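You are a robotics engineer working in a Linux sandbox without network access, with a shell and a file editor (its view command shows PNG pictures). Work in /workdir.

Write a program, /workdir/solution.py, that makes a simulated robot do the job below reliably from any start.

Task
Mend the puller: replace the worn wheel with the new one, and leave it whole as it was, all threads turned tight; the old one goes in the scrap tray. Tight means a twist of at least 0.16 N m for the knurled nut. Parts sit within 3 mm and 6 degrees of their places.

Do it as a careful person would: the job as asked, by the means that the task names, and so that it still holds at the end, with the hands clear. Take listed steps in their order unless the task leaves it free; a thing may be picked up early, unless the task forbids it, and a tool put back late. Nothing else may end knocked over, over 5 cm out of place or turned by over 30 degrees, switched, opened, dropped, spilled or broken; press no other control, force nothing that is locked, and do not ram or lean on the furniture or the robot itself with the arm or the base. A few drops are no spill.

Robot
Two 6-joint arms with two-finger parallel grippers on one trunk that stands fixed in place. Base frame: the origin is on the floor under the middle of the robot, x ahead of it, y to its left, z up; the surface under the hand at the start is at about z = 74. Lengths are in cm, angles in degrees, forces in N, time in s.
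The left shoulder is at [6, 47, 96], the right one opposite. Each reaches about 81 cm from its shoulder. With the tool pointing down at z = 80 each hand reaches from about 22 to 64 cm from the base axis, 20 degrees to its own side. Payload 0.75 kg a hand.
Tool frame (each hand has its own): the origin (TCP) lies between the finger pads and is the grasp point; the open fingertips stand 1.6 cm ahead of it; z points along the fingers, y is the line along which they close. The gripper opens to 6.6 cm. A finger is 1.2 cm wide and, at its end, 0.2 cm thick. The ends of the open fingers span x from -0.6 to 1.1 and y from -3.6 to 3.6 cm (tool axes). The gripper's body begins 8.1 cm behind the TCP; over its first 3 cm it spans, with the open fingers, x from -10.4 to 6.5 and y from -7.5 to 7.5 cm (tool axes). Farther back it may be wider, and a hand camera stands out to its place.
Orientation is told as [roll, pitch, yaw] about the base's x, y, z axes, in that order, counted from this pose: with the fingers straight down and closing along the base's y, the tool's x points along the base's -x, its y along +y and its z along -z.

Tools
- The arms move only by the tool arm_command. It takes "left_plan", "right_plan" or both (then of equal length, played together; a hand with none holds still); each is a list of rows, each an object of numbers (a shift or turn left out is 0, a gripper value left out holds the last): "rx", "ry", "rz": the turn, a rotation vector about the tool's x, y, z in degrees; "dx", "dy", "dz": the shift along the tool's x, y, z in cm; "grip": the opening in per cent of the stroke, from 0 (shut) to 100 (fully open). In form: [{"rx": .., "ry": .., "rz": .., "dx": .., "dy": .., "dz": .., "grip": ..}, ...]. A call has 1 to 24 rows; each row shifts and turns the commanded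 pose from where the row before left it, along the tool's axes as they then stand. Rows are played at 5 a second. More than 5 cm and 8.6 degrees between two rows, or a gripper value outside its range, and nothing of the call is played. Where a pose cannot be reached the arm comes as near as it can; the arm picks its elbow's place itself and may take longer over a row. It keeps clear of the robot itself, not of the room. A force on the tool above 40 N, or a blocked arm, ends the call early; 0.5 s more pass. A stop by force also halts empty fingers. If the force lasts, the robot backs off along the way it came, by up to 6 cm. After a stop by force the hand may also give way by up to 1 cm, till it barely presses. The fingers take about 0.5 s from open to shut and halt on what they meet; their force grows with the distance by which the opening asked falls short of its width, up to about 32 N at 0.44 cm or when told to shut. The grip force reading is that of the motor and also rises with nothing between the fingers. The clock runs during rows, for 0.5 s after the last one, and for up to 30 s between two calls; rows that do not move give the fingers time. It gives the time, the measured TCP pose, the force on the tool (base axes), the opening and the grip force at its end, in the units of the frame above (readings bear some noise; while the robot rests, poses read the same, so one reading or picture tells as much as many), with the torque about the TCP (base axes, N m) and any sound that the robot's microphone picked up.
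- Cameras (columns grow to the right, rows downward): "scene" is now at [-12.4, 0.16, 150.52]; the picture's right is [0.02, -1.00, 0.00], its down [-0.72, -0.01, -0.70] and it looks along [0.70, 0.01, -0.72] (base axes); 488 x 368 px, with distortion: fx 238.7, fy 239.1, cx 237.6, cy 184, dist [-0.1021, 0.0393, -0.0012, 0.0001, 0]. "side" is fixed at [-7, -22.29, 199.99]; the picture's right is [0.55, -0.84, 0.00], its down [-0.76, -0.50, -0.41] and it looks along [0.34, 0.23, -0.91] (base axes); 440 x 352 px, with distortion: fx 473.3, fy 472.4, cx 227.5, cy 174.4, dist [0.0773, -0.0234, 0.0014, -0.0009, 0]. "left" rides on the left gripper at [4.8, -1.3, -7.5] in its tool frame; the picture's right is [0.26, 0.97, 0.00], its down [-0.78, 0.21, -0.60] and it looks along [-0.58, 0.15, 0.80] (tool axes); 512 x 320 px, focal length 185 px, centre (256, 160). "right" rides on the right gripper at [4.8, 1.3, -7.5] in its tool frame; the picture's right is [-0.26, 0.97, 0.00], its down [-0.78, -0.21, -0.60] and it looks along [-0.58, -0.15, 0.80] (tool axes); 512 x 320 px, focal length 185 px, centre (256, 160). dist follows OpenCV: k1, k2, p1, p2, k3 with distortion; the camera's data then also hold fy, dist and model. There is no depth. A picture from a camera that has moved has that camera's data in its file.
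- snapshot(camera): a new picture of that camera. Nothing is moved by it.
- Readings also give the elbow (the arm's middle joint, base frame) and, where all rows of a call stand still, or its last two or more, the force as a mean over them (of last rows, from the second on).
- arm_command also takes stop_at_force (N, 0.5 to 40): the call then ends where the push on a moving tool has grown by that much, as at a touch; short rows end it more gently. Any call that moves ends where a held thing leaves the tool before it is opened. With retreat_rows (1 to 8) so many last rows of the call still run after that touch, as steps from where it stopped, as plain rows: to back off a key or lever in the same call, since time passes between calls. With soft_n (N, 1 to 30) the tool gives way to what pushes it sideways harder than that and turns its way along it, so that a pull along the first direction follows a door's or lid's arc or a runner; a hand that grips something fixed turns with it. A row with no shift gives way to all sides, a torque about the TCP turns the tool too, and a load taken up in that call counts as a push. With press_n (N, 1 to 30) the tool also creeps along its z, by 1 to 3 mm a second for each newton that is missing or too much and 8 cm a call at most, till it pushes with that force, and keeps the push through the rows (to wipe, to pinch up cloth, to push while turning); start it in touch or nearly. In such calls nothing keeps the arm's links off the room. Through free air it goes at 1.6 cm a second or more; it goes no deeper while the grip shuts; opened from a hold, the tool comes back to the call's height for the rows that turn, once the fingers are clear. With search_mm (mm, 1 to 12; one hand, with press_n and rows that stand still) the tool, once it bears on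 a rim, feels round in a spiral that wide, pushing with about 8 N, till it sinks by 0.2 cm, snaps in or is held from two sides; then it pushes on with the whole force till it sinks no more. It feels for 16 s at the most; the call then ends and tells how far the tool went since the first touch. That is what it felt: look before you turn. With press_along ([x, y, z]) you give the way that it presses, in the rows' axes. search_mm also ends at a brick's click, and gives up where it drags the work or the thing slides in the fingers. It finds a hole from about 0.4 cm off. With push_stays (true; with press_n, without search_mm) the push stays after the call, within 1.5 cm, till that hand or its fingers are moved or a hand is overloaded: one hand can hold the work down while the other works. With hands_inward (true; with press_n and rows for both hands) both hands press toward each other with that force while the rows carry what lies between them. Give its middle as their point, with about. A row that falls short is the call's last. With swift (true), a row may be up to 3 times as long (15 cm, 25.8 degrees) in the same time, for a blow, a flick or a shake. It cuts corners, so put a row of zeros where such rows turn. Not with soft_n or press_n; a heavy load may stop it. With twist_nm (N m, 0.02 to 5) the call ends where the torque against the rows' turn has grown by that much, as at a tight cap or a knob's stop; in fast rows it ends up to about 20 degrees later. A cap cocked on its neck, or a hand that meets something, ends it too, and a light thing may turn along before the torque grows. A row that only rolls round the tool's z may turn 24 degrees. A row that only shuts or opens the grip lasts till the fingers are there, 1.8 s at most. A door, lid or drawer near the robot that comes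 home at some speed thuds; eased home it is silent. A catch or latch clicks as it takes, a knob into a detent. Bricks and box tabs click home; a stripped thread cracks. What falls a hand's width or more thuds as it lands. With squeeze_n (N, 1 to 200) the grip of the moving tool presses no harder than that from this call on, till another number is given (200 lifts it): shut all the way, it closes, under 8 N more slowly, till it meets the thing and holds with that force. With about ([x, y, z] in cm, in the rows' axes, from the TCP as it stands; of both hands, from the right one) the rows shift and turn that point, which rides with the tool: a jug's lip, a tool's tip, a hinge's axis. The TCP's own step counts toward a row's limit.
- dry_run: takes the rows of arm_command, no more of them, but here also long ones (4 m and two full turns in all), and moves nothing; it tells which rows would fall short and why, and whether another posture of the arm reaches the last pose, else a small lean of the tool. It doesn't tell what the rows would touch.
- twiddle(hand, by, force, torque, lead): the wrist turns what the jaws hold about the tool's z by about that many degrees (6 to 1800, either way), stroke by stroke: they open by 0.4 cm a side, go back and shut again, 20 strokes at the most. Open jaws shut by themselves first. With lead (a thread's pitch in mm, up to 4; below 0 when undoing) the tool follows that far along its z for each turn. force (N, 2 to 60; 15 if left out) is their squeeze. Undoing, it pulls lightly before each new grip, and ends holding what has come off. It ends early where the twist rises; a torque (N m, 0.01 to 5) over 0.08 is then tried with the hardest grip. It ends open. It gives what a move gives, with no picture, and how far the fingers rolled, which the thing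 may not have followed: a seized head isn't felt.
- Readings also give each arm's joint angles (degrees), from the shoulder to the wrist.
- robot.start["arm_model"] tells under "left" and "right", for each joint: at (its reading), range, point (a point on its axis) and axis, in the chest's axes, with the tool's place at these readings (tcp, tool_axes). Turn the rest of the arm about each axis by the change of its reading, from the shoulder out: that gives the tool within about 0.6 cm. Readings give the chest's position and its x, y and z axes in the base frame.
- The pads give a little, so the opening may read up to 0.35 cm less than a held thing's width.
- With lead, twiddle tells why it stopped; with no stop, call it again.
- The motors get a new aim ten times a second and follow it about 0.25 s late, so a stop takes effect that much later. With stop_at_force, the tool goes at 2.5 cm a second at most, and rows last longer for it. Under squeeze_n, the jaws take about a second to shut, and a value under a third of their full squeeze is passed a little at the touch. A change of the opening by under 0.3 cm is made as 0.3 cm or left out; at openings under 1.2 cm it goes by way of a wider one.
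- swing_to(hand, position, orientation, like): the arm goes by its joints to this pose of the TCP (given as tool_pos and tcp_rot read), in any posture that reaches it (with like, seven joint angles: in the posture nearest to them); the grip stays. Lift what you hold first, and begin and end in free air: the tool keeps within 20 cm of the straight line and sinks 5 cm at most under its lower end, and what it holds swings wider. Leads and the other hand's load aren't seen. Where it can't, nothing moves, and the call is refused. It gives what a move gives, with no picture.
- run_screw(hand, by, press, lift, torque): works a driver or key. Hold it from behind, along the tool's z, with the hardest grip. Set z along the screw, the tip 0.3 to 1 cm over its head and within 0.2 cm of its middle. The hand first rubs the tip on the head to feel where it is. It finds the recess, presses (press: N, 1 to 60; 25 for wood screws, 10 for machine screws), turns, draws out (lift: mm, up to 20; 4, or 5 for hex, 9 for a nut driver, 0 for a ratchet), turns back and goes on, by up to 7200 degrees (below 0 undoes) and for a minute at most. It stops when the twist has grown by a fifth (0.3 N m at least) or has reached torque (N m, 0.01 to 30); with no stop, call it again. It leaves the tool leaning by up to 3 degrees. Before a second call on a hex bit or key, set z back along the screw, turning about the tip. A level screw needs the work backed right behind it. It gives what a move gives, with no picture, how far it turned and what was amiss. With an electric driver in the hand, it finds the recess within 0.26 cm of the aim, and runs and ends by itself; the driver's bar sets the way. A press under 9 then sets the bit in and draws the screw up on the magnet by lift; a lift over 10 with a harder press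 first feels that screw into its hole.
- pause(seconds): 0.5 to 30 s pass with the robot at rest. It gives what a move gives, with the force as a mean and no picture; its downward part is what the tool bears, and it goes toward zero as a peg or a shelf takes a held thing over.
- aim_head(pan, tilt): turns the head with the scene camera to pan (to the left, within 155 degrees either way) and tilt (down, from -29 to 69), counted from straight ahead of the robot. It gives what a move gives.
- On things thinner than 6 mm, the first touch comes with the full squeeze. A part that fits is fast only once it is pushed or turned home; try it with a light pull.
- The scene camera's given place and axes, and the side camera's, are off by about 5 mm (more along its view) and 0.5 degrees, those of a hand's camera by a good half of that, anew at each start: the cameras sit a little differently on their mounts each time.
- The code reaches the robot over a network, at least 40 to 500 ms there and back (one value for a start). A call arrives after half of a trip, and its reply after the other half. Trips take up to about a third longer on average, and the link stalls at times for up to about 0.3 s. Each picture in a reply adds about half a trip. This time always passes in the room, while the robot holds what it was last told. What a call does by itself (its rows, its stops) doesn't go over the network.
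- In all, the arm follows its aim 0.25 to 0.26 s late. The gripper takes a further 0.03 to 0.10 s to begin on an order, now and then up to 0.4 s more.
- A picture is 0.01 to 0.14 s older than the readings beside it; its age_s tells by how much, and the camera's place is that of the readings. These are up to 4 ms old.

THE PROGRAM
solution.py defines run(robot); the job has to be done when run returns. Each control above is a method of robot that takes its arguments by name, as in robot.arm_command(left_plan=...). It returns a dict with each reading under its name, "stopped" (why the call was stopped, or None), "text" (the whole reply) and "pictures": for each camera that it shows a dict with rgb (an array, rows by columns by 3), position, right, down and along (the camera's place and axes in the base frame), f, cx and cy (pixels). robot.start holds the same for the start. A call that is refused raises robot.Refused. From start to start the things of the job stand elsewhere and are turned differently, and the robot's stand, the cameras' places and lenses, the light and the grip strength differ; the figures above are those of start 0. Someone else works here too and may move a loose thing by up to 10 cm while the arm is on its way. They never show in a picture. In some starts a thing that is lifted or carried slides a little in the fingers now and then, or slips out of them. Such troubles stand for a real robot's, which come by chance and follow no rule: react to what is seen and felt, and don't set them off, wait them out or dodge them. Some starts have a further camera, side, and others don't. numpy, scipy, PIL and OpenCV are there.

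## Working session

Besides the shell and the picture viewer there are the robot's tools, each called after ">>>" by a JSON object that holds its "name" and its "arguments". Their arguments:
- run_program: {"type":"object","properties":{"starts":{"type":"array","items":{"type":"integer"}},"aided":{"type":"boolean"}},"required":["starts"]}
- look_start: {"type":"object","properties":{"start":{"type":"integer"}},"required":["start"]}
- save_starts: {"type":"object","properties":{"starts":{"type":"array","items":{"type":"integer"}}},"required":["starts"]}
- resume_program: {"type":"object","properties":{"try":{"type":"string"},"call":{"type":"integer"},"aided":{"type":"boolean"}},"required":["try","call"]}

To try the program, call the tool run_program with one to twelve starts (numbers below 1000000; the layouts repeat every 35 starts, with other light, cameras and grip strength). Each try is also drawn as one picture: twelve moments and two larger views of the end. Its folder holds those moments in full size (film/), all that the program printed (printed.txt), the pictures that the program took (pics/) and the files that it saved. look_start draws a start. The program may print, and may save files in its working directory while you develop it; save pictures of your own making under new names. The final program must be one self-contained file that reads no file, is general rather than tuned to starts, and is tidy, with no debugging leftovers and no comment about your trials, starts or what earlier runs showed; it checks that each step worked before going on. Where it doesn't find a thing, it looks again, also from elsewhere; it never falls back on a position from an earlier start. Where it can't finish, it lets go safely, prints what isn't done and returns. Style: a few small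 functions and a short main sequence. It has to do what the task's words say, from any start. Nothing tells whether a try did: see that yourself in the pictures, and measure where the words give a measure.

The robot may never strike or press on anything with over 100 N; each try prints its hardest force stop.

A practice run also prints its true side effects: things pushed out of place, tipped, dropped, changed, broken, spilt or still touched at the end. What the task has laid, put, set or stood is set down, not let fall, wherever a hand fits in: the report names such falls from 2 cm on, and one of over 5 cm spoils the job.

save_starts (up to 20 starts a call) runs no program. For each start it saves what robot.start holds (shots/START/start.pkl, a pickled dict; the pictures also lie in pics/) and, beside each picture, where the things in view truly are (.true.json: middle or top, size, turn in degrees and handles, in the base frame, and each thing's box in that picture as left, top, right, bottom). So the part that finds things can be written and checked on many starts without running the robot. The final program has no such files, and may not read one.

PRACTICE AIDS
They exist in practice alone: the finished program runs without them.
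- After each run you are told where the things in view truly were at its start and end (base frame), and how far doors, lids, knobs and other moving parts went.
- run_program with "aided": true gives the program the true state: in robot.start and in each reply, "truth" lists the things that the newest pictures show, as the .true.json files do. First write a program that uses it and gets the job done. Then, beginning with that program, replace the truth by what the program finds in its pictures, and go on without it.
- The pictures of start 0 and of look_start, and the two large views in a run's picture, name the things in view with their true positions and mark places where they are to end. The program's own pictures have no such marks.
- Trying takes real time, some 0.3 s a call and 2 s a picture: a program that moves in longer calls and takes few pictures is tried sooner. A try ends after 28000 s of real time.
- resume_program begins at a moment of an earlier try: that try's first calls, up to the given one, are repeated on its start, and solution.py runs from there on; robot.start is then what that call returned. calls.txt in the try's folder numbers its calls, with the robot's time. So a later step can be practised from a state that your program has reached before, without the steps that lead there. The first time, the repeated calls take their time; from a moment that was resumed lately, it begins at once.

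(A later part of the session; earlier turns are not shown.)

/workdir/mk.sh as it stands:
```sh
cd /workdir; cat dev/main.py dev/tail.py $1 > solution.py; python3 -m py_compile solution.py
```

```bash
cd /workdir; sed -n 800,1200p dev/main.py; cat dev/tail.py
```

```text
    arm.go(stand_off(arm.pose()), stand_off(arm.pose()) @ frame((2.5, 0, 0)), step=1.5)
    picture = arm.sight(bench)
    height = picture and height_on_shaft(picture, bench, name, seat)
    if not height or abs(height - seat) > 0.45:
        raise Setback(f'the {name} is not seen in its place')


def locate(arm, bench, name, reach):
    """Find a loose part with the hand's camera near where it was last seen."""
    picture, rejected = arm.look(), []
    for within in (2, reach, reach, reach):
        rough = bench.spot_part(picture, name, bench.loose[name], within, rejected)
        if rough is not None:
            pose, share = fit_part(picture, name, frame(bench.ground(rough)), (0.5, 0.5, 0.1, 0.5, 0.5), 1.3)
            if share > (0.55 if within == 2 else 0.65):
                bench.loose[name] = bench.ground(pose[:3, 3])
                return True
            rejected += [rough] * (within > 2)
    return False


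def close_on(arm, name, foot, squeeze=FIRM):
    arm.grip(0, squeeze)
    if abs(arm.width + 0.1 - 2 * SHAPES[name].body[2]) > 0.35:
        raise Setback(f'the fingers did not close on the {name}')
    arm.held, arm.load = name, inv(arm.pose()) @ frame(foot)
    arm.load[1, 3] = 0


def let_go(arm):
    arm.held = None
    arm.grip(STROKE)


def reach_stack(arm, bench, grasp):
    arm.travel(stand_off(grasp))
    if not arm.sight(bench):
        raise Setback('the stack does not look as it should')
    arm.go(backed(grasp, 2.5))
    arm.sight(bench, 0)
    arm.go(backed(grasp, 1), step=1)
    arm.settle(grasp)


def take_off(arm, bench, name, lean, swing):
    """Slide the top part off the shaft, held so lightly that it can right itself instead of jamming."""
    foot = bench.seat(len(bench.stack) - 1)
    grasp = grasp_pose(arm, foot, lean, swing)
    reach_stack(arm, bench, grasp)
    close_on(arm, name, foot, GENTLE)
    bench.stack.pop()
    arm.go(carrying(arm, foot + 1.5 * UP, grasp), step=0.75)
    arm.go(carrying(arm, bench.axis + (TIP + 2) * UP, grasp), step=1.5)
    arm.grip(0)


def pick_up(arm, bench, name, lean, swing):
    def grasp():
        return grasp_pose(arm, bench.loose[name], lean, swing)
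    planned = bench.loose[name]
    for go, back, reach in ((arm.travel, 11, 12), (arm.go, 4, 2)):
        go(backed(grasp(), back))
        if not locate(arm, bench, name, reach) or norm(bench.loose[name] - planned) > 2.5:
            raise Setback(f'the {name} is not where it was')
    arm.go(backed(grasp(), 1.5), step=1)
    arm.settle(grasp())
    close_on(arm, name, bench.loose[name])
    del bench.loose[name]
    arm.go(raised(arm.pose(), 3), step=1)


def lay_down(arm, bench, foot, planned):
    name = arm.held
    arm.travel(carrying(arm, foot + 4.5 * UP, planned))
    picture = arm.look()
    if name == 'worn wheel':
        tray = bench.spot_tray(picture, foot, 12)
        if tray is None or norm((tray[:3, 3] - foot)[:2]) > 2:
            raise Setback('the tray is not where it was')
    arm.go(carrying(arm, foot + 1.2 * UP, planned), step=1.2)
    arm.move(carrying(arm, foot - 0.25 * UP, planned), step=0.5)
    reached = (arm.pose() @ arm.load)[:3, 3]
    if reached[2] > foot[2] + 1:
        bench.room[norm(bench.spots - foot, axis=1) < 6] = 0
        raise Setback(f'something lies where the {name} was to go')
    bench.loose[name] = bench.ground(reached)
    let_go(arm)
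    arm.go(backed(arm.pose(), 7), step=1.5)
    if not locate(arm, bench, name, 3):
        raise Setback(f'the {name} is not seen where it was laid')


def line_up(arm, bench, planned):
    """Bring the load just over the shaft's tip; gives the hand's pose for any height of the load."""
    def at(z):
        return carrying(arm, bench.axis + z * UP, planned)
    arm.travel(backed(at(5.5), 12 / -planned[2, 2]) @ frame((2.5, 0, 0)))
    if not arm.sight(bench):
        raise Setback('the stack does not look as it should')
    arm.go(at(TIP + 2.5))
    arm.sight(bench)
    arm.go(at(TIP + 1.3), step=0.6)
    arm.settle(at(TIP + 0.45))
    return at


def put_on(arm, bench, planned):
    name, seat = arm.held, SEATS[len(bench.stack)]
    at = line_up(arm, bench, planned)
    arm.grip(0, GENTLE - 2)
    for z in sorted({12.7, 11.2, max(seat + 1, 10), seat + 1, seat - 0.2}, reverse=True):
        for wiggle in (0, 8, -8, 8, 0):
            arm.go(carrying(arm, bench.axis + z * UP, frame(axes=turn(wiggle * UP)) @ planned), step=0.4 if z > 11 else 1)
            if arm.pose()[2, 3] < at(z)[2, 3] + 0.7:
                break
        else:
            raise Setback(f'the {name} does not slide down the shaft')
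    let_go(arm)
    bench.stack.append(name)
    check_seated(arm, bench)


# ---------------------------------------------------------------- the nut

def nut_follows(arm, by):
    """Pull at the held nut while turning it a little; tells whether it comes along, else it is pressed back."""
    before = arm.pose()
    arm.push(-7, 16, by)
    moved = norm(way(before, arm.pose())[:3])
    if 0.35 < moved < 1.2:
        arm.push(4, 8)
    return moved >= 1.2


def regrip_nut(arm, bench, lean, height, roll):
    """Open, roll the hand back to this side of its range, and grip the nut again."""
    let_go(arm)
    arm.roll_to(roll)
    arm.settle(rolled(grasp_pose(arm, bench.axis + max(height - 0.15, SEATS[4]) * UP, lean, 0), roll))
    close_on(arm, 'nut', bench.axis + height * UP)


def unscrew(arm, bench, lean):
    """Turn the nut off in strokes; ends holding it over the shaft."""
    reach_stack(arm, bench, grasp_pose(arm, bench.axis + bench.nut_height * UP, lean, 0))
    for _ in range(14):
        regrip_nut(arm, bench, lean, bench.nut_height, SWEEP / 2)
        arm.roll_to(15 - SWEEP / 2)
        bench.nut_height = min(bench.nut_height + PITCH * SWEEP / 360, THREAD_START)
        if nut_follows(arm, -15):
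            bench.stack.pop()
            arm.go(raised(arm.pose(), 1.5), step=1)
            arm.roll_to(0)
            return
    let_go(arm)
    raise Stuck('the nut does not come off')


def start_nut(arm, bench, planned):
    """Press the nut onto the thread and turn it a little; it is let go only once it withstands a pull."""
    at = line_up(arm, bench, planned)
    arm.go(at(THREAD_START + 0.1), step=0.3)
    arm.push(6, 12)
    arm.roll_to(SWEEP / 2 - 15, press_n=5)
    if nut_follows(arm, 15):
        raise Setback('the nut did not catch the thread')
    bench.stack.append('nut')


def twist_tight(arm):
    """Turn on by small steps; tells whether the twist got to its mark."""
    for _ in range(12):
        if arm.roll_angle(arm.q) > 169:
            break
        arm.send([{'rz': 3.0}, {'dx': 0.0}])
        if -arm.torque @ arm.pose()[:3, 2] > TIGHT:
            return True
    return False


def tighten(arm, bench, lean):
    for stroke in range(12):
        regrip_nut(arm, bench, lean, SEATS[4] + 0.25, -SWEEP / 2)
        if stroke == 0:
            arm.push(6, 6)
        if not arm.roll_to(SWEEP / 2, step=13.7, twist_nm=0.2) and twist_tight(arm):
            let_go(arm)
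            arm.roll_to(0)
            return check_seated(arm, bench)
    let_go(arm)
    raise Stuck('the nut does not get tight')


# ---------------------------------------------------------------- the steps of the job

def fetch(bench, name, targets, hands=None):
    """Get a part into a hand, from wherever it is; gives the plan for its way on, or None if there is none."""
    if bench.working and bench.working.held:
        return plan(bench, name, None, targets, [(bench.working, bench.working.lean)])
    on_shaft = name in bench.stack
    hands = hands or [(arm, lean) for arm in bench.arms for lean in (0, 10, 20, 30, 40)]
    how = plan(bench, name, bench.seat(len(bench.stack) - 1) if on_shaft else bench.loose[name], targets, hands)
    if how:
        call_up(how.arm, bench)
        how.arm.lean = how.lean
        if on_shaft and name == 'nut':
            unscrew(how.arm, bench, how.lean)
        else:
            (take_off if on_shaft else pick_up)(how.arm, bench, name, how.lean, how.swing)
    return how


def set_aside(bench, name, hands=None):
    """Lay a part on a free spot of the bench, or the worn wheel in the tray."""
    targets = [(bench.ground(bench.tray[:3, 3]), 0)] if name == 'worn wheel' else parking(bench, name)
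    how = fetch(bench, name, targets, hands)
    if how is None:
        raise Stuck(f'the {name} or a place for it is out of reach')
    lay_down(how.arm, bench, how.foot, how.end)


def remove(bench, name):
    if name not in bench.loose or (name == 'worn wheel' and not bench.in_tray(bench.loose[name])):
        set_aside(bench, name, [nut_hand(bench)] if name == 'nut' else None)


def install(bench, name):
    arm, lean = nut_hand(bench)
    if name not in bench.stack:
        how = fetch(bench, name, [(bench.seat(len(bench.stack)), 0)], [(arm, lean)] if name == 'nut' else None)
        if how is None:
            set_aside(bench, name)
            raise Setback(f'the {name} had to be brought within reach')
        (start_nut if name == 'nut' else put_on)(how.arm, bench, how.end)
    elif name == 'nut':
        call_up(arm, bench)
        reach_stack(arm, bench, grasp_pose(arm, bench.axis + THREAD_START * UP, lean, 0))
    if name == 'nut':
        tighten(arm, bench, lean)


def on_shaft(arm, bench, name):
    """Look at the puller; tells whether this part is on top of its stack."""
    seat = SEATS[len(bench.stack)] + 0.5 * (name == 'nut')
    for pose in viewpoints(arm, bench.axis):
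        arm.travel(pose)
        picture = arm.sight(bench, 14)
        if picture:
            return not arm.held and height_on_shaft(picture, bench, name, seat) is not None
    raise Stuck('the puller does not look as it should')


def search(arm, bench, name):
    """Look for a loose part from several sides, farther and farther round its last place."""
    for pose, reach in zip(viewpoints(arm, bench.loose[name]), (12, 12, 12, 22, 22, 30)):
        arm.travel(pose)
        if locate(arm, bench, name, reach):
            return
    raise Stuck(f'the {name} is not to be found')


def recover(bench, name):
    """After a setback: bring the hand clear and find out where the part and the tray are."""
    arm = bench.working
    arm.troubles.append(arm.pose())
    last = bench.ground(arm.pose()[:3, 3])
    if name in bench.stack:
        bench.stack.remove(name)
        arm.held = None
    if arm.held:
        arm.move(raised(arm.pose(), max(TRAVEL - arm.pose()[2, 3], 0)), step=1.5)
        arm.grip(0)
    else:
        let_go(arm)
        arm.move(stand_off(arm.pose()))
    if name not in bench.loose and on_shaft(arm, bench, name):
        bench.stack.append(name)
    elif not arm.held:
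        bench.loose.setdefault(name, last)
        search(arm, bench, name)
    if name == 'worn wheel':
        tray = bench.spot_tray(bench.snapshot(), bench.tray[:3, 3], 14)
        bench.tray = bench.tray if tray is None else tray


def persist(step, name, bench):
    """Do a step; after a setback, take stock and try it again."""
    for attempt in range(7):
        try:
            if attempt:
                recover(bench, name)
            return step(bench, name)
        except Setback as setback:
            print(f'Setback: {setback}.')
    raise Stuck(f'the {name} could not be moved')


def withdraw(bench):
    """Set down whatever is still held and bring the hands clear."""
    arm = bench.working
    try:
        if arm.held:
            arm.move(raised(arm.pose(), max(TRAVEL - arm.pose()[2, 3], 0)), step=1.5)
            set_aside(bench, arm.held)
        let_go(arm)
        arm.move(stand_off(arm.pose()))
        arm.rest()
    except (Setback, Stuck, bench.robot.Refused) as trouble:
        print(f'The hand could not be brought clear: {trouble}.')


def run(robot):
    try:
        bench = Bench(robot)
    except Stuck as trouble:
        return print(f'Nothing is done: {trouble}.')
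    above = bench.stack[bench.stack.index('worn wheel') + 1:]
    steps = [(remove, name) for name in above[::-1] + ['worn wheel']]
    steps += [(install, name) for name in ['new wheel'] + above]
    try:
        while steps:
            persist(*steps[0], bench)
            del steps[0]
        print('The puller is mended and the worn wheel lies in the scrap tray.')
    except (Stuck, robot.Refused) as trouble:
        print(f'Stopped: {trouble}. Not done:', ', '.join(f'{step.__name__} the {name}' for step, name in steps))
    if bench.working:
        withdraw(bench)


# ======== development logging
import pickle, traceback, functools
np.set_printoptions(precision=2, suppress=True, linewidth=200)
_F = open('log.txt', 'w'); _S = dict(n=0, clock=0, truth=None, axis=np.zeros(3), last={}); _P = []
def _log(*a): print('%3d %4.0f' % (_S['n'], _S['clock']), *a, file=_F, flush=True)
def _short(v):
    if isinstance(v, Arm): return v.side
    if isinstance(v, (Bench, Picture)): return ''
    if isinstance(v, np.ndarray): return str(v[:3, 3] if v.shape == (4, 4) else v)
    if isinstance(v, (tuple, list)): return '(' + ','.join(_short(x) for x in v[:6]) + ')' if len(v) < 8 else '[%d]' % len(v)
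    if isinstance(v, float): return '%.2f' % v
    return str(v)
def _wrap(name, when):
    f = globals()[name]
    def g(*a, **k):
        if when == 'in': _log('==', name, *map(_short, a))
        r = f(*a, **k)
        if when == 'out': _log('  ', name, *[x for x in a if isinstance(x, str)], '->', _short(r))
        return r
    globals()[name] = g
for _n in 'take_off unscrew pick_up lay_down put_on start_nut tighten recover search'.split(): _wrap(_n, 'in')
for _n in 'plan fit_part height_on_shaft'.split(): _wrap(_n, 'out')
_print = print
def print(*a, **k):
    if 'file' not in k: _log('PRINT', *a)
    _print(*a, **k)
_push = Arm.push
def _pu(self, f, n, *a):
    z = self.pose()[2, 3]; _push(self, f, n, *a); r = self.pose()[2, 3] - z; _log('   push', f, 'rose %.2f' % r, 'at', self.pose()[:3, 3] - _S['axis'], 'F', self.force); return r
Arm.push = _pu
_fit = fit
def fit(*a, **k):
    r = _fit(*a, **k)
    if len(r[0]) == 3: _log('   fit%d share %.2f' % (len(r[0]), r[2]), r[0])
    return r
_fp = fit_puller
def fit_puller(*a, **k):
    r = _fp(*a, **k); _log('   fit9 share %.2f' % r[2], r[0]); return r
_match = match
def match(*a, **k):
    r = _match(*a, **k); _log('   match %.2f' % r[1], r[0][:3, 3]); return r
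_move = Arm.move
def _m(self, *g, **k):
    r = _move(self, *g, **k); w = way(g[-1], self.pose())
    _log('  ', self.side[0], 'move', g[-1][:3, 3] - _S['axis'], 'miss', w[:3], '%.1f' % norm(w[3:]), 'F', self.force, 'w %.2f' % self.width); return r
Arm.move = _m
_snap = Arm.snapshot
def _s(self):
    p = _snap(self); _P.append(dict(n=_S['n'], data=_S['pic'], pose=self.pose(), mount=self.mount, width=self.width, held=self.held, load=self.load, truth=_S['truth'], stack=list(_S['bench'].stack), puller=_S['bench'].puller))
    if self.held: _log('   held est', (self.pose() @ self.load)[:3, 3] - _S['axis'], 'load', self.load[:3, 3])
    return p
Arm.snapshot = _s
_survey = Bench.survey
def _sv(self, p):
    r = _survey(self, p); _S['axis'] = self.axis; _S['bench'] = self; _log('survey', r, self.axis, self.loose, self.tray[:3, 3] if r else None); return r
Bench.survey = _sv
class _Robot:
    def __init__(s, r): s.r, s.start, s.Refused = r, r.start, r.Refused
    def __getattr__(s, name):
        def call(**k):
            if 'bench' in _S and hasattr(_S['bench'], 'spots'):
                b = _S['bench']
                _CK[_S['n']] = pickle.dumps(({x: v for x, v in b.__dict__.items() if x not in ('robot', 'arms', 'working')}, [{x: v for x, v in a.__dict__.items() if x != 'robot'} for a in b.arms], b.working and b.working.side, _S.get('c0')))
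            r = getattr(s.r, name)(**k); _S['n'] += 1; _S['clock'] = r.get('clock', _S['clock'])
            if name == 'snapshot':
                _S['pic'] = r['pictures'][k['camera']]; _S['truth'] = T = r.get('truth') or []
                out = []
                for t in T:
                    if t['name'] == 'knurled nut' and 'c0' not in _S: _S['c0'] = np.array(t['centre'][:2] + [74.])
                for t in T:
                    if 'centre' in t and any(w in t['name'] for w in ('wheel', 'nut', 'pulley', 'sleeve', 'tray')):
                        key = (t['name'], tuple(t['centre']), t['tilt'], t['yaw'] if 'nut' in t['name'] else 0)
                        if key not in _S['last']:
                            _S['last'][key] = 1; out.append('%s %s tilt %s yaw %s' % (t['name'], np.r_[t['centre'][:2], t['centre'][2] - t['size'][2] / 2] - _S.get('c0', 0), t['tilt'], t['yaw']))
                if out: _log('   TRUE', '; '.join(out))
            else:
                odd = [l[:170] for l in r['text'].split('\n') if any(w in l for w in ('stopped', 'out of reach', 'sound', 'heard', 'would'))]
                if odd: _log('   !!', odd)
                rows = k.get('left_plan') or k.get('right_plan') or [{}]; side = 'left' if 'left_plan' in k else 'right'
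                if 'grip' in rows[0]: _log('   grip', round(rows[0]['grip']), r[side + '_width'], r[side + '_finger_force'])
                elif 'rz' in rows[0] and 'dx' not in rows[0] and 'press_along' not in k: _log('   roll', round(sum(x.get('rz', 0) for x in rows)), r[side + '_torque'], r[side + '_ft_force'], 'j6', r[side + '_joint angles'][-1], 'z', r[side + '_tool_pos'][2])
            return r
        return call
_CK = {}
def _restore(robot, name, n):
    d, arms, working, c0 = pickle.loads(pickle.load(open('/workdir/runs/%s/ck.pkl' % name, 'rb'))[n])
    b = Bench.__new__(Bench); b.__dict__.update(d); b.robot = robot; b.arms = []
    for x in arms:
        a = Arm.__new__(Arm); a.__dict__.update(x); a.robot = robot; b.arms.append(a)
    b.working = next((a for a in b.arms if a.side == working), None)
    _S.update(n=n, bench=b, axis=b.axis)
    if c0 is not None: _S['c0'] = c0
    return b
_run = run
def run(robot):
    try: _run(_Robot(robot))
    except Exception: _log(traceback.format_exc()); print(traceback.format_exc().split('\n')[-2])
    for p in _P: p['data'] = {k: v for k, v in p['data'].items() if k != 'rgb'}
    pickle.dump(_P, open('log.pkl', 'wb')); pickle.dump(_CK, open('ck.pkl', 'wb'))
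```

```bash
cd /workdir; sh mk.sh; cat sm.py lg.sh; ls runs | tail -5
```

```text
"""summary of runs: python3 sm.py 022"""
import sys,glob,re,numpy as np
for d in sorted(glob.glob('/workdir/runs/%s_*'%sys.argv[1]),key=lambda s:int(s.split('start')[-1])):
    try: L=open(d+'/log.txt').read().split('\n')
    except Exception: print(d,'no log'); continue
    sh=[float(l.split('share')[1].split()[0]) for l in L if 'fit9' in l]
    ps=[float(re.findall(r',([\d.]+)\)',l)[-1]) for l in L if 'fit_part' in l]
    F=[np.array(re.findall(r'F \[(.*?)\]',l)[0].split(),float) for l in L if ' move ' in l]
    tw=[re.findall(r'\[(.*?)\]',l)[0].split(',')[2].strip() for l in L if 'roll 3 ' in l]
    plans=[re.findall(r'plan (.*?) -> \(([\d.]+),(\w)\w+,(\d+),(-?\d+)',l) for l in L if ' plan ' in l]
    print('##',d.split('/')[-1],'t',L[-2].split()[1] if len(L)>2 else '','fit9 min',sorted(sh)[:3],'part min',sorted(ps)[:3],'Fmax %.0f'%max([np.linalg.norm(f) for f in F]+[0]),'twist',' '.join(tw))
    print('   ',' '.join('%s:%s%s/%s(%.0f)'%(p[0][0][:3],p[0][2],p[0][3],p[0][4],float(p[0][1])) for p in plans if p))
    for i,l in enumerate(L):
        if ('PRINT' in l or '!!' in l and 'torque grew' not in l or l.startswith('<run') or 'Error' in l): print('   ',l[:170])
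# lg.sh run from to
awk -v a=$2 -v b=$3 '$1>=a && $1<=b' runs/$1/log.txt | grep -v "${4:-zzzz}" | cut -c1-${5:-165}
025_start26
025_start27
025_start32
025_start5
025_start7
```

>>> {"name": "run_program", "arguments": {"starts": [32,27,7,10,8,9], "aided": true}}

```text
start 32: the program ran to its end; ended at 586 s after 330 calls; force stops 0; side effects: none; picture: runs/026_start32/film.png
truly, at the start (base frame, cm): wheel middle [38.5, 16.9, 75.1], turned -169.0 degrees; spacer sleeve middle [43.5, 0.5, 80.8], turned -90.0 degrees; wheel middle [43.5, 0.5, 83.1], turned -90.0 degrees; toothed pulley middle [43.5, 0.5, 85.2], turned -90.0 degrees; knurled nut middle [43.5, 0.5, 87.3], turned -90.0 degrees; worn wheel middle [43.5, 0.5, 78.5], turned -90.0 degrees; scrap tray top [44.5, -14.7, 74.4], turned -90.0 degrees; binding thread cone middle [33.5, -29.2, 82.4], turned -40.0 degrees; binding thread cone middle [46.0, -29.2, 82.4], turned 10.0 degrees; scrap tray middle [44.5, -14.7, 75.5], turned -90.0 degrees; binding thread cone middle [58.5, -29.2, 82.4], turned -90.0 degrees; square post middle [55.0, -39.7, 86.6], turned -90.0 degrees; square post middle [61.0, -39.7, 86.6], turned -90.0 degrees; puller leaflet middle [70.9, -1.1, 87.3], turned -87.0 degrees
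truly, at the end (base frame, cm): wheel middle [43.5, 0.5, 78.5], turned -158.0 degrees; spacer sleeve middle [43.5, 0.5, 80.8], turned -89.0 degrees; wheel middle [43.5, 0.5, 83.1], turned -84.0 degrees; toothed pulley middle [43.5, 0.5, 85.2], turned -83.0 degrees; knurled nut middle [43.5, 0.5, 87.4], turned 165.0 degrees; worn wheel middle [44.9, -14.6, 75.5], turned -109.0 degrees; scrap tray top [44.8, -14.5, 74.4], turned -90.0 degrees; binding thread cone middle [33.5, -29.2, 82.4], turned -40.0 degrees; binding thread cone middle [46.0, -29.2, 82.4], turned 10.0 degrees; square post middle [55.0, -39.7, 86.6], turned -90.0 degrees; square post middle [61.0, -39.7, 86.6], turned -90.0 degrees; binding thread cone middle [58.5, -29.2, 82.4], turned -90.0 degrees; thread guide bar middle [32.0, -58.2, 75.8], turned -90.0 degrees; bar rest middle [32.0, -58.2, 74.7], turned -90.0 degrees; scrap tray middle [44.8, -14.5, 75.5], turned -90.0 degrees
truly, parts that move: door lever turns from 0 (shut) to 40 (open) degrees: -0 at the start, -0 to -0 on the way, -0 at the end
Setback: the nut did not catch the thread.
The puller is mended and the worn wheel lies in the scrap tray.

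start 27: the program ran to its end; ended at 517 s after 295 calls; force stops 0; side effects: none; picture: runs/026_start27/film.png
truly, at the start (base frame, cm): wheel middle [43.8, 5.1, 75.1], turned 149.0 degrees; wheel middle [48.5, -9.5, 83.1], turned -90.0 degrees; toothed pulley middle [48.5, -9.5, 85.2], turned -90.0 degrees; knurled nut middle [48.5, -9.5, 87.3], turned -90.0 degrees; worn wheel middle [48.5, -9.5, 78.5], turned -90.0 degrees; scrap tray top [49.5, -24.7, 74.4], turned -90.0 degrees; binding thread cone middle [38.5, -39.2, 82.4], turned -40.0 degrees; binding thread cone middle [51.0, -39.2, 82.4], turned 10.0 degrees; scrap tray middle [49.5, -24.7, 75.5], turned -90.0 degrees; binding thread cone middle [63.5, -39.2, 82.4], turned -90.0 degrees; square post middle [60.0, -49.7, 86.6], turned -90.0 degrees
truly, at the end (base frame, cm): wheel middle [48.5, -9.5, 78.5], turned 121.0 degrees; spacer sleeve middle [48.5, -9.5, 80.8], turned -83.0 degrees; wheel middle [48.5, -9.5, 83.1], turned -100.0 degrees; toothed pulley middle [48.5, -9.5, 85.2], turned -87.0 degrees; knurled nut middle [48.5, -9.5, 87.4], turned 161.0 degrees; worn wheel middle [50.0, -24.6, 75.5], turned -118.0 degrees; scrap tray top [49.7, -24.7, 74.4], turned -90.0 degrees; binding thread cone middle [38.5, -39.2, 82.4], turned -40.0 degrees; binding thread cone middle [51.0, -39.2, 82.4], turned 10.0 degrees; scrap tray middle [49.7, -24.7, 75.5], turned -90.0 degrees
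The puller is mended and the worn wheel lies in the scrap tray.

start 7: the program ran to its end; ended at 576 s after 312 calls; force stops 0; side effects: none; picture: runs/026_start7/film.png
truly, at the start (base frame, cm): wheel middle [37.9, 14.4, 75.1], turned -30.0 degrees; wheel middle [38.5, 0.5, 83.1], turned -90.0 degrees; toothed pulley middle [38.5, 0.5, 85.2], turned -90.0 degrees; knurled nut middle [38.5, 0.5, 87.3], turned -90.0 degrees; worn wheel middle [38.5, 0.5, 78.5], turned -90.0 degrees; scrap tray top [39.5, -14.7, 74.4], turned -90.0 degrees; binding thread cone middle [28.5, -29.2, 82.4], turned -40.0 degrees; binding thread cone middle [41.0, -29.2, 82.4], turned 10.0 degrees; scrap tray middle [39.5, -14.7, 75.5], turned -90.0 degrees; binding thread cone middle [53.5, -29.2, 82.4], turned -90.0 degrees; square post middle [50.0, -39.7, 86.6], turned -90.0 degrees; square post middle [56.0, -39.7, 86.6], turned -90.0 degrees; puller leaflet middle [65.6, -0.3, 87.3], turned -85.0 degrees; post holder middle [53.0, -39.7, 75.6], turned 0.0 degrees
truly, at the end (base frame, cm): wheel middle [38.5, 0.5, 78.5], turned -24.0 degrees; spacer sleeve middle [38.5, 0.5, 80.8], turned -87.0 degrees; wheel middle [38.5, 0.5, 83.1], turned -105.0 degrees; toothed pulley middle [38.5, 0.5, 85.2], turned -87.0 degrees; knurled nut middle [38.5, 0.5, 87.4], turned 101.0 degrees; worn wheel middle [40.1, -14.5, 75.5], turned -112.0 degrees; scrap tray top [39.6, -14.6, 74.4], turned -90.0 degrees; binding thread cone middle [28.5, -29.2, 82.4], turned -40.0 degrees; binding thread cone middle [41.0, -29.2, 82.4], turned 10.0 degrees; square post middle [50.0, -39.7, 86.6], turned -90.0 degrees; square post middle [56.0, -39.7, 86.6], turned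 -90.0 degrees; binding thread cone middle [53.5, -29.2, 82.4], turned -90.0 degrees; scrap tray middle [39.6, -14.6, 75.5], turned -90.0 degrees; thread guide bar middle [27.0, -58.2, 75.8], turned -90.0 degrees; bar rest middle [27.0, -58.2, 74.7], turned -90.0 degrees; post holder middle [53.0, -39.7, 75.6], turned 0.0 degrees
Setback: the stack does not look as it should.
The puller is mended and the worn wheel lies in the scrap tray.

start 10: the program ran to its end; ended at 336 s after 200 calls; force stops 0; side effects: none; picture: runs/026_start10/film.png
truly, at the start (base frame, cm): wheel middle [28.1, 17.2, 75.1], turned -82.0 degrees; wheel middle [33.9, 27.6, 83.1], turned -45.0 degrees; toothed pulley middle [33.9, 27.6, 85.2], turned -45.0 degrees; knurled nut middle [33.9, 27.6, 87.3], turned -45.0 degrees; worn wheel middle [33.9, 27.6, 78.5], turned -45.0 degrees; scrap tray top [45.4, 17.5, 74.4], turned -45.0 degrees; puller leaflet middle [54.3, 46.2, 87.3], turned -40.0 degrees; door lever middle [28.5, 79.6, 102.1], turned to -0.0 degrees (shut 0.0, open 40.0); scrap tray middle [45.4, 17.5, 75.5], turned -45.0 degrees
truly, at the end (base frame, cm): wheel middle [28.1, 17.2, 75.1], turned -82.0 degrees; spacer sleeve middle [56.8, 26.7, 75.2], turned -39.0 degrees; wheel middle [38.9, 3.4, 75.1], turned -68.0 degrees; toothed pulley middle [32.6, 41.0, 75.0], turned -24.0 degrees; knurled nut middle [33.1, 9.1, 75.0], turned 57.0 degrees; worn wheel middle [45.8, 18.3, 75.5], turned -41.0 degrees; scrap tray top [45.4, 17.5, 74.4], turned -45.0 degrees; puller leaflet middle [54.3, 46.2, 87.3], turned -40.0 degrees; scrap tray middle [45.4, 17.5, 75.5], turned -45.0 degrees
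truly, parts that move: door lever turns from 0 (shut) to 40 (open) degrees: -0 at the start, -0 to -0 on the way, -0 at the end
Setback: the left arm was held up on its way.
Setback: the left arm was held up on its way.
Setback: the left arm was held up on its way.
Setback: the left arm was held up on its way.
Setback: the left arm was held up on its way.
Setback: the left arm was held up on its way.
Setback: the left arm was held up on its way.
Stopped: the new wheel could not be moved. Not done: install the new wheel, install the sleeve, install the wheel, install the pulley, install the nut

start 8: the program ran to its end; ended at 525 s after 317 calls; force stops 0; side effects: none; picture: runs/026_start8/film.png
truly, at the start (base frame, cm): wheel middle [45.7, 12.6, 75.1], turned 56.0 degrees; spacer sleeve middle [38.5, 0.5, 80.8], turned -90.0 degrees; wheel middle [38.5, 0.5, 83.1], turned -90.0 degrees; toothed pulley middle [38.5, 0.5, 85.2], turned -90.0 degrees; knurled nut middle [38.5, 0.5, 87.3], turned -90.0 degrees; worn wheel middle [38.5, 0.5, 78.5], turned -90.0 degrees; scrap tray top [39.5, -14.7, 74.4], turned -90.0 degrees; binding thread cone middle [28.5, -29.2, 82.4], turned -40.0 degrees; binding thread cone middle [41.0, -29.2, 82.4], turned 10.0 degrees; scrap tray middle [39.5, -14.7, 75.5], turned -90.0 degrees; binding thread cone middle [53.5, -29.2, 82.4], turned -90.0 degrees; square post middle [50.0, -39.7, 86.6], turned -90.0 degrees; square post middle [56.0, -39.7, 86.6], turned -90.0 degrees; puller leaflet middle [67.5, -1.1, 87.3], turned -92.0 degrees; post holder middle [53.0, -39.7, 75.6], turned 0.0 degrees
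truly, at the end (base frame, cm): wheel middle [38.5, 0.5, 78.5], turned 118.0 degrees; spacer sleeve middle [38.5, 0.5, 80.8], turned -104.0 degrees; wheel middle [38.5, 0.5, 83.1], turned -108.0 degrees; toothed pulley middle [38.5, 0.5, 85.3], turned -75.0 degrees; knurled nut middle [38.5, 0.5, 87.4], turned 40.0 degrees; worn wheel middle [39.9, -14.3, 75.5], turned -113.0 degrees; scrap tray top [39.6, -14.6, 74.4], turned -90.0 degrees; binding thread cone middle [28.5, -29.2, 82.4], turned -40.0 degrees; binding thread cone middle [41.0, -29.2, 82.4], turned 10.0 degrees; square post middle [50.0, -39.7, 86.6], turned -90.0 degrees; square post middle [56.0, -39.7, 86.6], turned -90.0 degrees; binding thread cone middle [53.5, -29.2, 82.4], turned -90.0 degrees; thread guide bar middle [27.0, -58.2, 75.8], turned -90.0 degrees; scrap tray middle [39.6, -14.6, 75.5], turned -90.0 degrees; bar rest middle [27.0, -58.2, 74.7], turned -90.0 degrees; post holder middle [53.0, -39.7, 75.6], turned 0.0 degrees
truly, parts that move: door lever turns from 0 (shut) to 40 (open) degrees: -0 at the start, -0 to -0 on the way, -0 at the end
The puller is mended and the worn wheel lies in the scrap tray.

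start 9: the program ran to its end; ended at 643 s after 311 calls; force stops 0; side effects: none; picture: runs/026_start9/film.png
truly, at the start (base frame, cm): wheel middle [31.9, 17.9, 75.1], turned -58.0 degrees; wheel middle [43.5, 5.5, 83.1], turned -90.0 degrees; toothed pulley middle [43.5, 5.5, 85.2], turned -90.0 degrees; knurled nut middle [43.5, 5.5, 87.3], turned -90.0 degrees; worn wheel middle [43.5, 5.5, 78.5], turned -90.0 degrees; scrap tray top [44.5, -9.7, 74.4], turned -90.0 degrees; binding thread cone middle [33.5, -24.2, 82.4], turned -40.0 degrees; binding thread cone middle [46.0, -24.2, 82.4], turned 10.0 degrees; scrap tray middle [44.5, -9.7, 75.5], turned -90.0 degrees; binding thread cone middle [58.5, -24.2, 82.4], turned -90.0 degrees; square post middle [55.0, -34.7, 86.6], turned -90.0 degrees
truly, at the end (base frame, cm): wheel middle [43.5, 5.6, 78.5], turned 32.0 degrees; spacer sleeve middle [43.5, 5.5, 80.8], turned -67.0 degrees; wheel middle [43.5, 5.5, 83.1], turned -105.0 degrees; toothed pulley middle [43.5, 5.5, 85.2], turned -90.0 degrees; knurled nut middle [43.5, 5.5, 87.4], turned 150.0 degrees; worn wheel middle [44.1, -9.5, 75.5], turned -147.0 degrees; scrap tray top [44.6, -9.6, 74.4], turned -90.0 degrees; binding thread cone middle [33.5, -24.2, 82.4], turned -40.0 degrees; binding thread cone middle [46.0, -24.2, 82.4], turned 10.0 degrees; square post middle [55.0, -34.7, 86.6], turned -90.0 degrees; thread guide bar middle [32.0, -53.2, 75.8], turned -90.0 degrees; bar rest middle [32.0, -53.2, 74.7], turned -90.0 degrees; square post middle [61.0, -34.7, 86.6], turned -90.0 degrees; binding thread cone middle [58.5, -24.2, 82.4], turned -90.0 degrees; thread stand foot middle [45.0, -53.2, 79.7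], turned -90.0 degrees
truly, parts that move: door lever turns from 0 (shut) to 40 (open) degrees: -0 at the start, -0 to -0 on the way, -0 at the end
The puller is mended and the worn wheel lies in the scrap tray.
```

```bash
cd /workdir; python3 sm.py 026; grep -n "pick_up" runs/026_start10/log.txt | head -3; sh lg.sh 026_start10 160 185 "fit_part\|match"
```

```text
## 026_start7 t 576 fit9 min [0.69, 0.73, 0.81] part min [0.69, 0.76, 0.77] Fmax 16 twist 0.11 0.34
    nut:l0/0(13) pul:l10/0(3) whe:l20/0(4) sle:l20/0(4) wor:r30/-30(12) new:l30/-45(7) sle:l20/0(1) whe:l20/15(2) pul:l10/0(1) nut:l0/-30(7) nut:l0/0(7)
    247  433 PRINT Setback: the stack does not look as it should.
    309  568 PRINT The puller is mended and the worn wheel lies in the scrap tray.
## 026_start8 t 525 fit9 min [0.79, 0.85, 0.87] part min [0.73, 0.78, 0.79] Fmax 15 twist 0.03 0.31
    nut:l0/0(9) pul:l10/0(4) whe:l20/0(4) sle:l10/0(5) wor:r30/-30(12) new:l30/-45(7) sle:l10/15(0) whe:l20/15(1) pul:l10/-15(1) nut:l0/0(3)
    314  518 PRINT The puller is mended and the worn wheel lies in the scrap tray.
## 026_start9 t 643 fit9 min [0.78, 0.79, 0.86] part min [0.75, 0.76, 0.77] Fmax 14 twist 0.16 0.24 0.17 0.26 0.29 0.34
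    nut:l0/0(8) pul:l10/0(3) whe:l10/0(3) sle:l20/0(4) wor:r30/0(12) new:l30/-60(8) sle:l20/-15(1) whe:l10/15(1) pul:l10/0(0) nut:l0/0(3)
    308  635 PRINT The puller is mended and the worn wheel lies in the scrap tray.
## 026_start10 t 336 fit9 min [0.7, 0.79, 0.86] part min [0.42, 0.72, 0.74] Fmax 21 twist 
    nut:l0/0(7) pul:l0/0(5) whe:l30/45(10) sle:l30/45(11) wor:l30/-60(10) new:l30/90(44) new:l30/90(25) new:l30/15(41) new:l30/15(44) new:l30/90(45) new:l30/15(65) new:l30/60(91)
    147  256    !! ["left hand out of reach, approached as far as the arm can: row 2 (row 2: the arm would meet the robot's body; short by 0.5 cm and 0.0 degrees)"]
    147  256 PRINT Setback: the left arm was held up on its way.
    156  271    !! ["left hand out of reach, approached as far as the arm can: row 2 (row 2: the arm would meet the robot's body; short by 0.5 cm and 0.0 degrees)"]
    156  271 PRINT Setback: the left arm was held up on its way.
    158  273    !! ["left hand out of reach, approached as far as the arm can: row 1 (row 1: the arm would meet the robot's body; short by 0.6 cm and 0.0 degrees)"]
    165  283    !! ["left hand out of reach, approached as far as the arm can: row 1 (row 1: the arm would meet the robot's body; short by 0.9 cm and 0.0 degrees)"]
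    165  283 PRINT Setback: the left arm was held up on its way.
    174  293    !! ["left hand out of reach, approached as far as the arm can: row 1 (row 1: the arm would meet the robot's body; short by 0.9 cm and 0.0 degrees)"]
    174  293 PRINT Setback: the left arm was held up on its way.
    183  306    !! ["left hand out of reach, approached as far as the arm can: row 2 (row 2: the arm would meet the robot's body; short by 0.7 cm and 0.0 degrees)"]
    183  306 PRINT Setback: the left arm was held up on its way.
    190  317    !! ["left hand out of reach, approached as far as the arm can: row 3 (row 3: the arm would meet the robot's body; short by 0.4 cm and 0.0 degrees)"]
    190  317 PRINT Setback: the left arm was held up on its way.
    197  328    !! ["left hand out of reach, approached as far as the arm can: row 3 (row 3: the arm would meet the robot's body; short by 0.9 cm and 0.0 degrees)"]
    197  328 PRINT Setback: the left arm was held up on its way.
    197  328 PRINT Stopped: the new wheel could not be moved. Not done: install the new wheel, install the sleeve, install the wheel, install the pulley, install the nut
## 026_start27 t 517 fit9 min [0.82, 0.83, 0.86] part min [0.56, 0.61, 0.63] Fmax 15 twist 0.04 0.3 0.35
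    nut:r0/0(9) pul:r10/0(3) whe:r10/0(4) sle:r20/0(6) wor:r30/-30(8) new:r30/-15(3) sle:r20/0(2) whe:r10/-30(1) pul:r10/0(0) nut:r0/0(4)
    292  510 PRINT The puller is mended and the worn wheel lies in the scrap tray.
## 026_start32 t 586 fit9 min [0.77, 0.84, 0.84] part min [0.61, 0.67, 0.71] Fmax 16 twist 0.13 0.27 0.3
    nut:l7/0(14) pul:l20/0(4) whe:l20/0(4) sle:l20/0(7) wor:r30/-30(12) new:l30/-45(7) sle:l20/45(3) whe:l20/0(1) pul:l20/0(1) nut:l7/0(8) nut:l7/0(8)
    262  434 PRINT Setback: the nut did not catch the thread.
    327  579 PRINT The puller is mended and the worn wheel lies in the scrap tray.
190:141  246 == pick_up left  new wheel 30 90
208:151  264 == pick_up left  new wheel 30 90
227:160  278 == pick_up left  new wheel 30 15
160  278    plan new wheel -> (40.75,left,30,15,[34.21 26.95 77.4 ],[34.26 27.45 79.78])
160  278 == pick_up left  new wheel 30 15
161  281    l move [-10.05  -6.74  11.9 ] miss [-0.03 -0.05  0.19] 0.5 F [-0.3 -0.7  2.9] w 6.57
163  282    l move [-8.03 -9.08  5.84] miss [-0.18  0.01  0.3 ] 0.5 F [-1.6  3.4  2.3] w 6.57
165  283    !! ["left hand out of reach, approached as far as the arm can: row 1 (row 1: the arm would meet the robot's body; short by 0.9 cm and 0.0 degrees)"]
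165  283    l move [-7.46 -9.54  3.67] miss [-0.73  0.44  2.47] 0.5 F [-2.7  2.8  2.7] w 6.57
165  283 PRINT Setback: the left arm was held up on its way.
165  283 == recover  new wheel
166  284    grip 100 6.57 0.1
167  286    l move [-13.17  -5.    17.5 ] miss [ 0.18 -0.04 -0.07] 0.3 F [ 1.7 -1.2 -4. ] w 6.57
167  286 == search left  new wheel
168  288    l move [-10.07  -5.33  22.54] miss [-0.07  0.01 -0.27] 0.4 F [-2.3  3.3 -2.2] w 6.57
169  288    plan new wheel -> (43.96,left,30,15,[34.21 26.95 77.4 ],[34.26 27.45 79.78])
169  288 == pick_up left  new wheel 30 15
170  291    l move [-10.07  -6.73  11.9 ] miss [-0.02  0.    0.05] 0.5 F [-0.6 -0.6  1.3] w 6.57
172  292    l move [-8.   -9.08  5.84] miss [0.14 0.02 0.26] 0.4 F [-2.6  2.6  2.5] w 6.57
174  293    !! ["left hand out of reach, approached as far as the arm can: row 1 (row 1: the arm would meet the robot's body; short by 0.9 cm and 0.0 degrees)"]
174  293    l move [-7.47 -9.53  3.67] miss [-0.38  0.45  2.43] 0.5 F [-2.2  2.3  1.7] w 6.57
174  293 PRINT Setback: the left arm was held up on its way.
174  293 == recover  new wheel
175  294    grip 100 6.57 0.1
176  296    l move [-12.91  -4.87  17.5 ] miss [ 0.16  0.06 -0.1 ] 0.3 F [ 2.2 -1.4 -3.5] w 6.57
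176  296 == search left  new wheel
177  298    l move [-10.09  -5.31  22.54] miss [-0.31  0.1  -0.3 ] 0.3 F [-2.7  3.1 -1.3] w 6.57
178  298    plan new wheel -> (45.38,left,30,90,[34.21 26.95 77.4 ],[34.26 27.45 79.78])
178  298 == pick_up left  new wheel 30 90
179  303    l move [-10.11 -14.05  11.9 ] miss [ 0.23 -0.21  0.32] 0.3 F [ 0.3 -0.8  2.8] w 6.57
181  305    l move [ -7.4  -11.9    5.84] miss [-0.1   0.13  0.16] 0.4 F [-0.4 -0.2  2. ] w 6.57
183  306    !! ["left hand out of reach, approached as far as the arm can: row 2 (row 2: the arm would meet the robot's body; short by 0.7 cm and 0.0 degrees)"]
183  306    l move [ -6.67 -11.14   3.67] miss [-0.45 -0.47  1.31] 0.2 F [ 0.1 -1.7  3.1] w 6.57
183  306 PRINT Setback: the left arm was held up on its way.
183  306 == recover  new wheel
184  307    grip 100 6.57 0.1
185  309    l move [-12.99 -15.96  17.5 ] miss [-0.08  0.1  -0.98] 1.0 F [ 0.5  0.  -3.1] w 6.57
185  309 == search left  new wheel
```

```bash
cd /workdir; for s in 32 27 7 8 9; do echo "## $s"; grep "push\|start_nut\|tighten\|unscrew\|PRINT" runs/026_start$s/log.txt | cut -c1-150; done
```

```text
## 32
  9   17 == unscrew left  7
 21   38    push -7 rose 0.08 at [ 0.02  0.11 15.46] F [  9.9 -11.1 -10.6]
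 28   55    push -7 rose 0.07 at [ 0.02  0.08 14.66] F [  3.7  -5.7 -11.6]
 35   71    push -7 rose 0.09 at [-0.01  0.11 15.73] F [  6.3  -7.6 -14.4]
 42   87    push -7 rose 0.10 at [-0.01  0.14 15.38] F [  8.9 -10.7 -10.3]
 49  104    push -7 rose 0.12 at [ 0.02  0.09 15.11] F [ 16.6 -20.1  -5. ]
 55  119    push -7 rose 0.08 at [-0.03  0.12 15.65] F [  3.9  -3.9 -20.2]
 63  136    push -7 rose 2.62 at [-0.53  0.84 17.7 ] F [-1.1  0.5 -3.6]
251  415 == start_nut left  [44.18  0.14 88.68]
260  428    push 6 rose -0.14 at [ 0.24 -0.17 15.9 ] F [-4.5  4.5  7.4]
262  434    push -7 rose 3.73 at [-0.32  0.5  19.28] F [-0.6  0.1 -4.9]
262  434 PRINT Setback: the nut did not catch the thread.
267  443 == start_nut left  [44.18  0.14 88.68]
275  455    push 6 rose -0.44 at [ 0.07  0.09 15.41] F [-5.   7.5  7.1]
277  461    push -7 rose 0.07 at [ 0.01  0.09 14.78] F [ 17.9 -20.8  -7.4]
277  461 == tighten left  7
284  473    push 6 rose -0.02 at [ 0.15 -0.05 15.09] F [-3.6  5.1  4.8]
327  579 PRINT The puller is mended and the worn wheel lies in the scrap tray.
## 27
  9   17 == unscrew right  0
 22   38    push -7 rose 0.02 at [ 0.01  0.02 14.62] F [  0.3   0.8 -11.4]
 28   53    push -7 rose 0.08 at [ 0.01 -0.   14.77] F [  3.1   2.6 -12.5]
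 35   69    push -7 rose 0.05 at [ 0.11  0.02 15.47] F [ 0.2  0.4 -9.6]
 41   85    push -7 rose 0.23 at [-0.1  -0.01 15.26] F [ -1.1  -1.6 -16.7]
 47  100    push -7 rose 0.05 at [ 0.08  0.02 15.42] F [-0.5 -0.8 -8.4]
 53  115    push -7 rose 0.05 at [-0.   -0.01 15.18] F [ 2.9  2.1 -7.5]
 59  131    push -7 rose 4.21 at [ 0.23  0.11 20.  ] F [ 1.4  0.9 -3. ]
234  389 == start_nut right  [ 49.71 -11.15  88.62]
242  401    push 6 rose -0.13 at [ 0.36  0.2  15.64] F [2.9 3.1 8.7]
244  406    push -7 rose 0.02 at [ 0.09 -0.14 15.57] F [-2.6 -2.  -5.7]
244  406 == tighten right  0
249  416    push 6 rose -0.01 at [ 0.09  0.04 14.66] F [3.  3.7 9.9]
292  510 PRINT The puller is mended and the worn wheel lies in the scrap tray.
## 7
  9   18 == unscrew left  0
 21   40    push -7 rose 0.03 at [ 0.09  0.05 14.83] F [  0.6  -2.  -13.4]
 27   56    push -7 rose 0.39 at [ 0.04  0.26 15.15] F [ 0.7  0.9 -7.4]
 28   58    push 4 rose -0.02 at [ 0.06  0.26 15.14] F [ 1.1 -1.3  5.1]
 34   74    push -7 rose 0.03 at [ 0.09  0.09 14.96] F [ 3.1 -4.  -3.8]
 41   91    push -7 rose 0.03 at [ 0.07  0.08 15.27] F [  1.    0.9 -11.7]
 48  107    push -7 rose 0.05 at [ 0.07  0.03 15.22] F [ -3.5   5.9 -13.4]
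 54  123    push -7 rose 0.54 at [ 0.07  0.21 15.94] F [  2.1  -0.9 -10.6]
 55  126    push 4 rose -0.01 at [ 0.08  0.22 15.92] F [ 1.6 -0.8  3.5]
 61  142    push -7 rose 4.93 at [-0.08 -0.06 20.41] F [-7.9 10.8 -3.9]
245  430 == start_nut left  [39.46  0.37 88.62]
247  433 PRINT Setback: the stack does not look as it should.
251  438 == start_nut left  [39.46  0.37 88.62]
260  453    push 6 rose -0.50 at [ 0.08  0.07 15.37] F [-2.3  4.9  6.2]
262  459    push -7 rose 0.29 at [ 0.02 -0.15 15.56] F [ 3.5 -3.5 -7.3]
263  461    push 4 rose -0.01 at [ 0.03 -0.15 15.56] F [ 5.8 -9.4  4.4]
263  461 == tighten left  0
268  471    push 6 rose -0.02 at [ 0.08 -0.06 14.47] F [-2.8  4.7  8.3]
309  568 PRINT The puller is mended and the worn wheel lies in the scrap tray.
## 8
  9   16 == unscrew left  0
 22   36    push -7 rose 0.02 at [ 0.12  0.02 14.97] F [-3.2  3.9 -9.7]
 29   52    push -7 rose 0.03 at [ 0.09  0.07 14.85] F [ -1.2   3.  -10.9]
 35   67    push -7 rose 0.04 at [ 0.1  -0.02 15.06] F [ 3.3 -2.1 -8.7]
 41   81    push -7 rose 0.18 at [ 0.11  0.15 15.39] F [ 6.3 -7.1 -5.3]
 47   95    push -7 rose 0.32 at [ 0.09  0.21 15.57] F [  0.8   0.8 -11.5]
 48   98    push 4 rose -0.02 at [ 0.12  0.21 15.55] F [ 4.9 -6.2  6.4]
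 54  112    push -7 rose 0.15 at [ 0.11  0.08 15.65] F [ 6.5 -8.2 -5.9]
 62  128    push -7 rose 0.06 at [ 0.1   0.11 15.37] F [ 3.4 -6.2 -7.6]
 69  143    push -7 rose 4.85 at [-0.12  0.07 20.41] F [-0.3  1.2 -0.6]
254  395 == start_nut left  [39.32  1.7  88.62]
263  408    push 6 rose -0.80 at [ 0.12 -0.11 15.4 ] F [ 3.2 -4.6  5.6]
265  414    push -7 rose 0.06 at [ 0.09 -0.09 15.37] F [  6.6  -8.5 -10.4]
265  414 == tighten left  0
272  426    push 6 rose 0.00 at [ 0.16 -0.14 14.88] F [-5.4  7.1  6.5]
314  518 PRINT The puller is mended and the worn wheel lies in the scrap tray.
## 9
  9   20 == unscrew left  0
 22   46    push -7 rose 0.09 at [ 0.08  0.02 15.08] F [  3.   -4.  -10.2]
 28   63    push -7 rose 0.28 at [ 0.    0.16 15.21] F [ 4.1 -2.7 -9.4]
 36   84    push -7 rose 0.04 at [ 0.08  0.03 14.91] F [ 0.3  0.5 -8.2]
 43  102    push -7 rose 0.01 at [ 0.08 -0.01 15.22] F [ 0.4 -1.1 -9.4]
 50  120    push -7 rose 0.06 at [ 0.05  0.1  15.09] F [ 0.9 -1.9 -7.1]
 57  139    push -7 rose 0.01 at [ 0.07 -0.04 15.5 ] F [ -3.3   2.5 -12.4]
 63  156    push -7 rose 4.75 at [ 0.04  0.06 20.44] F [-4.4  5.8 -4.1]
247  490 == start_nut left  [43.41  5.57 88.62]
256  506    push 6 rose -1.00 at [ 0.19 -0.15 15.39] F [-2.5  2.8  5.8]
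258  513    push -7 rose 0.03 at [ 0.04 -0.07 15.26] F [  0.6  -0.4 -10.9]
258  513 == tighten left  0
264  526    push 6 rose -0.01 at [ 0.05  0.14 14.69] F [ 4.6 -5.5  9.6]
308  635 PRINT The puller is mended and the worn wheel lies in the scrap tray.
```

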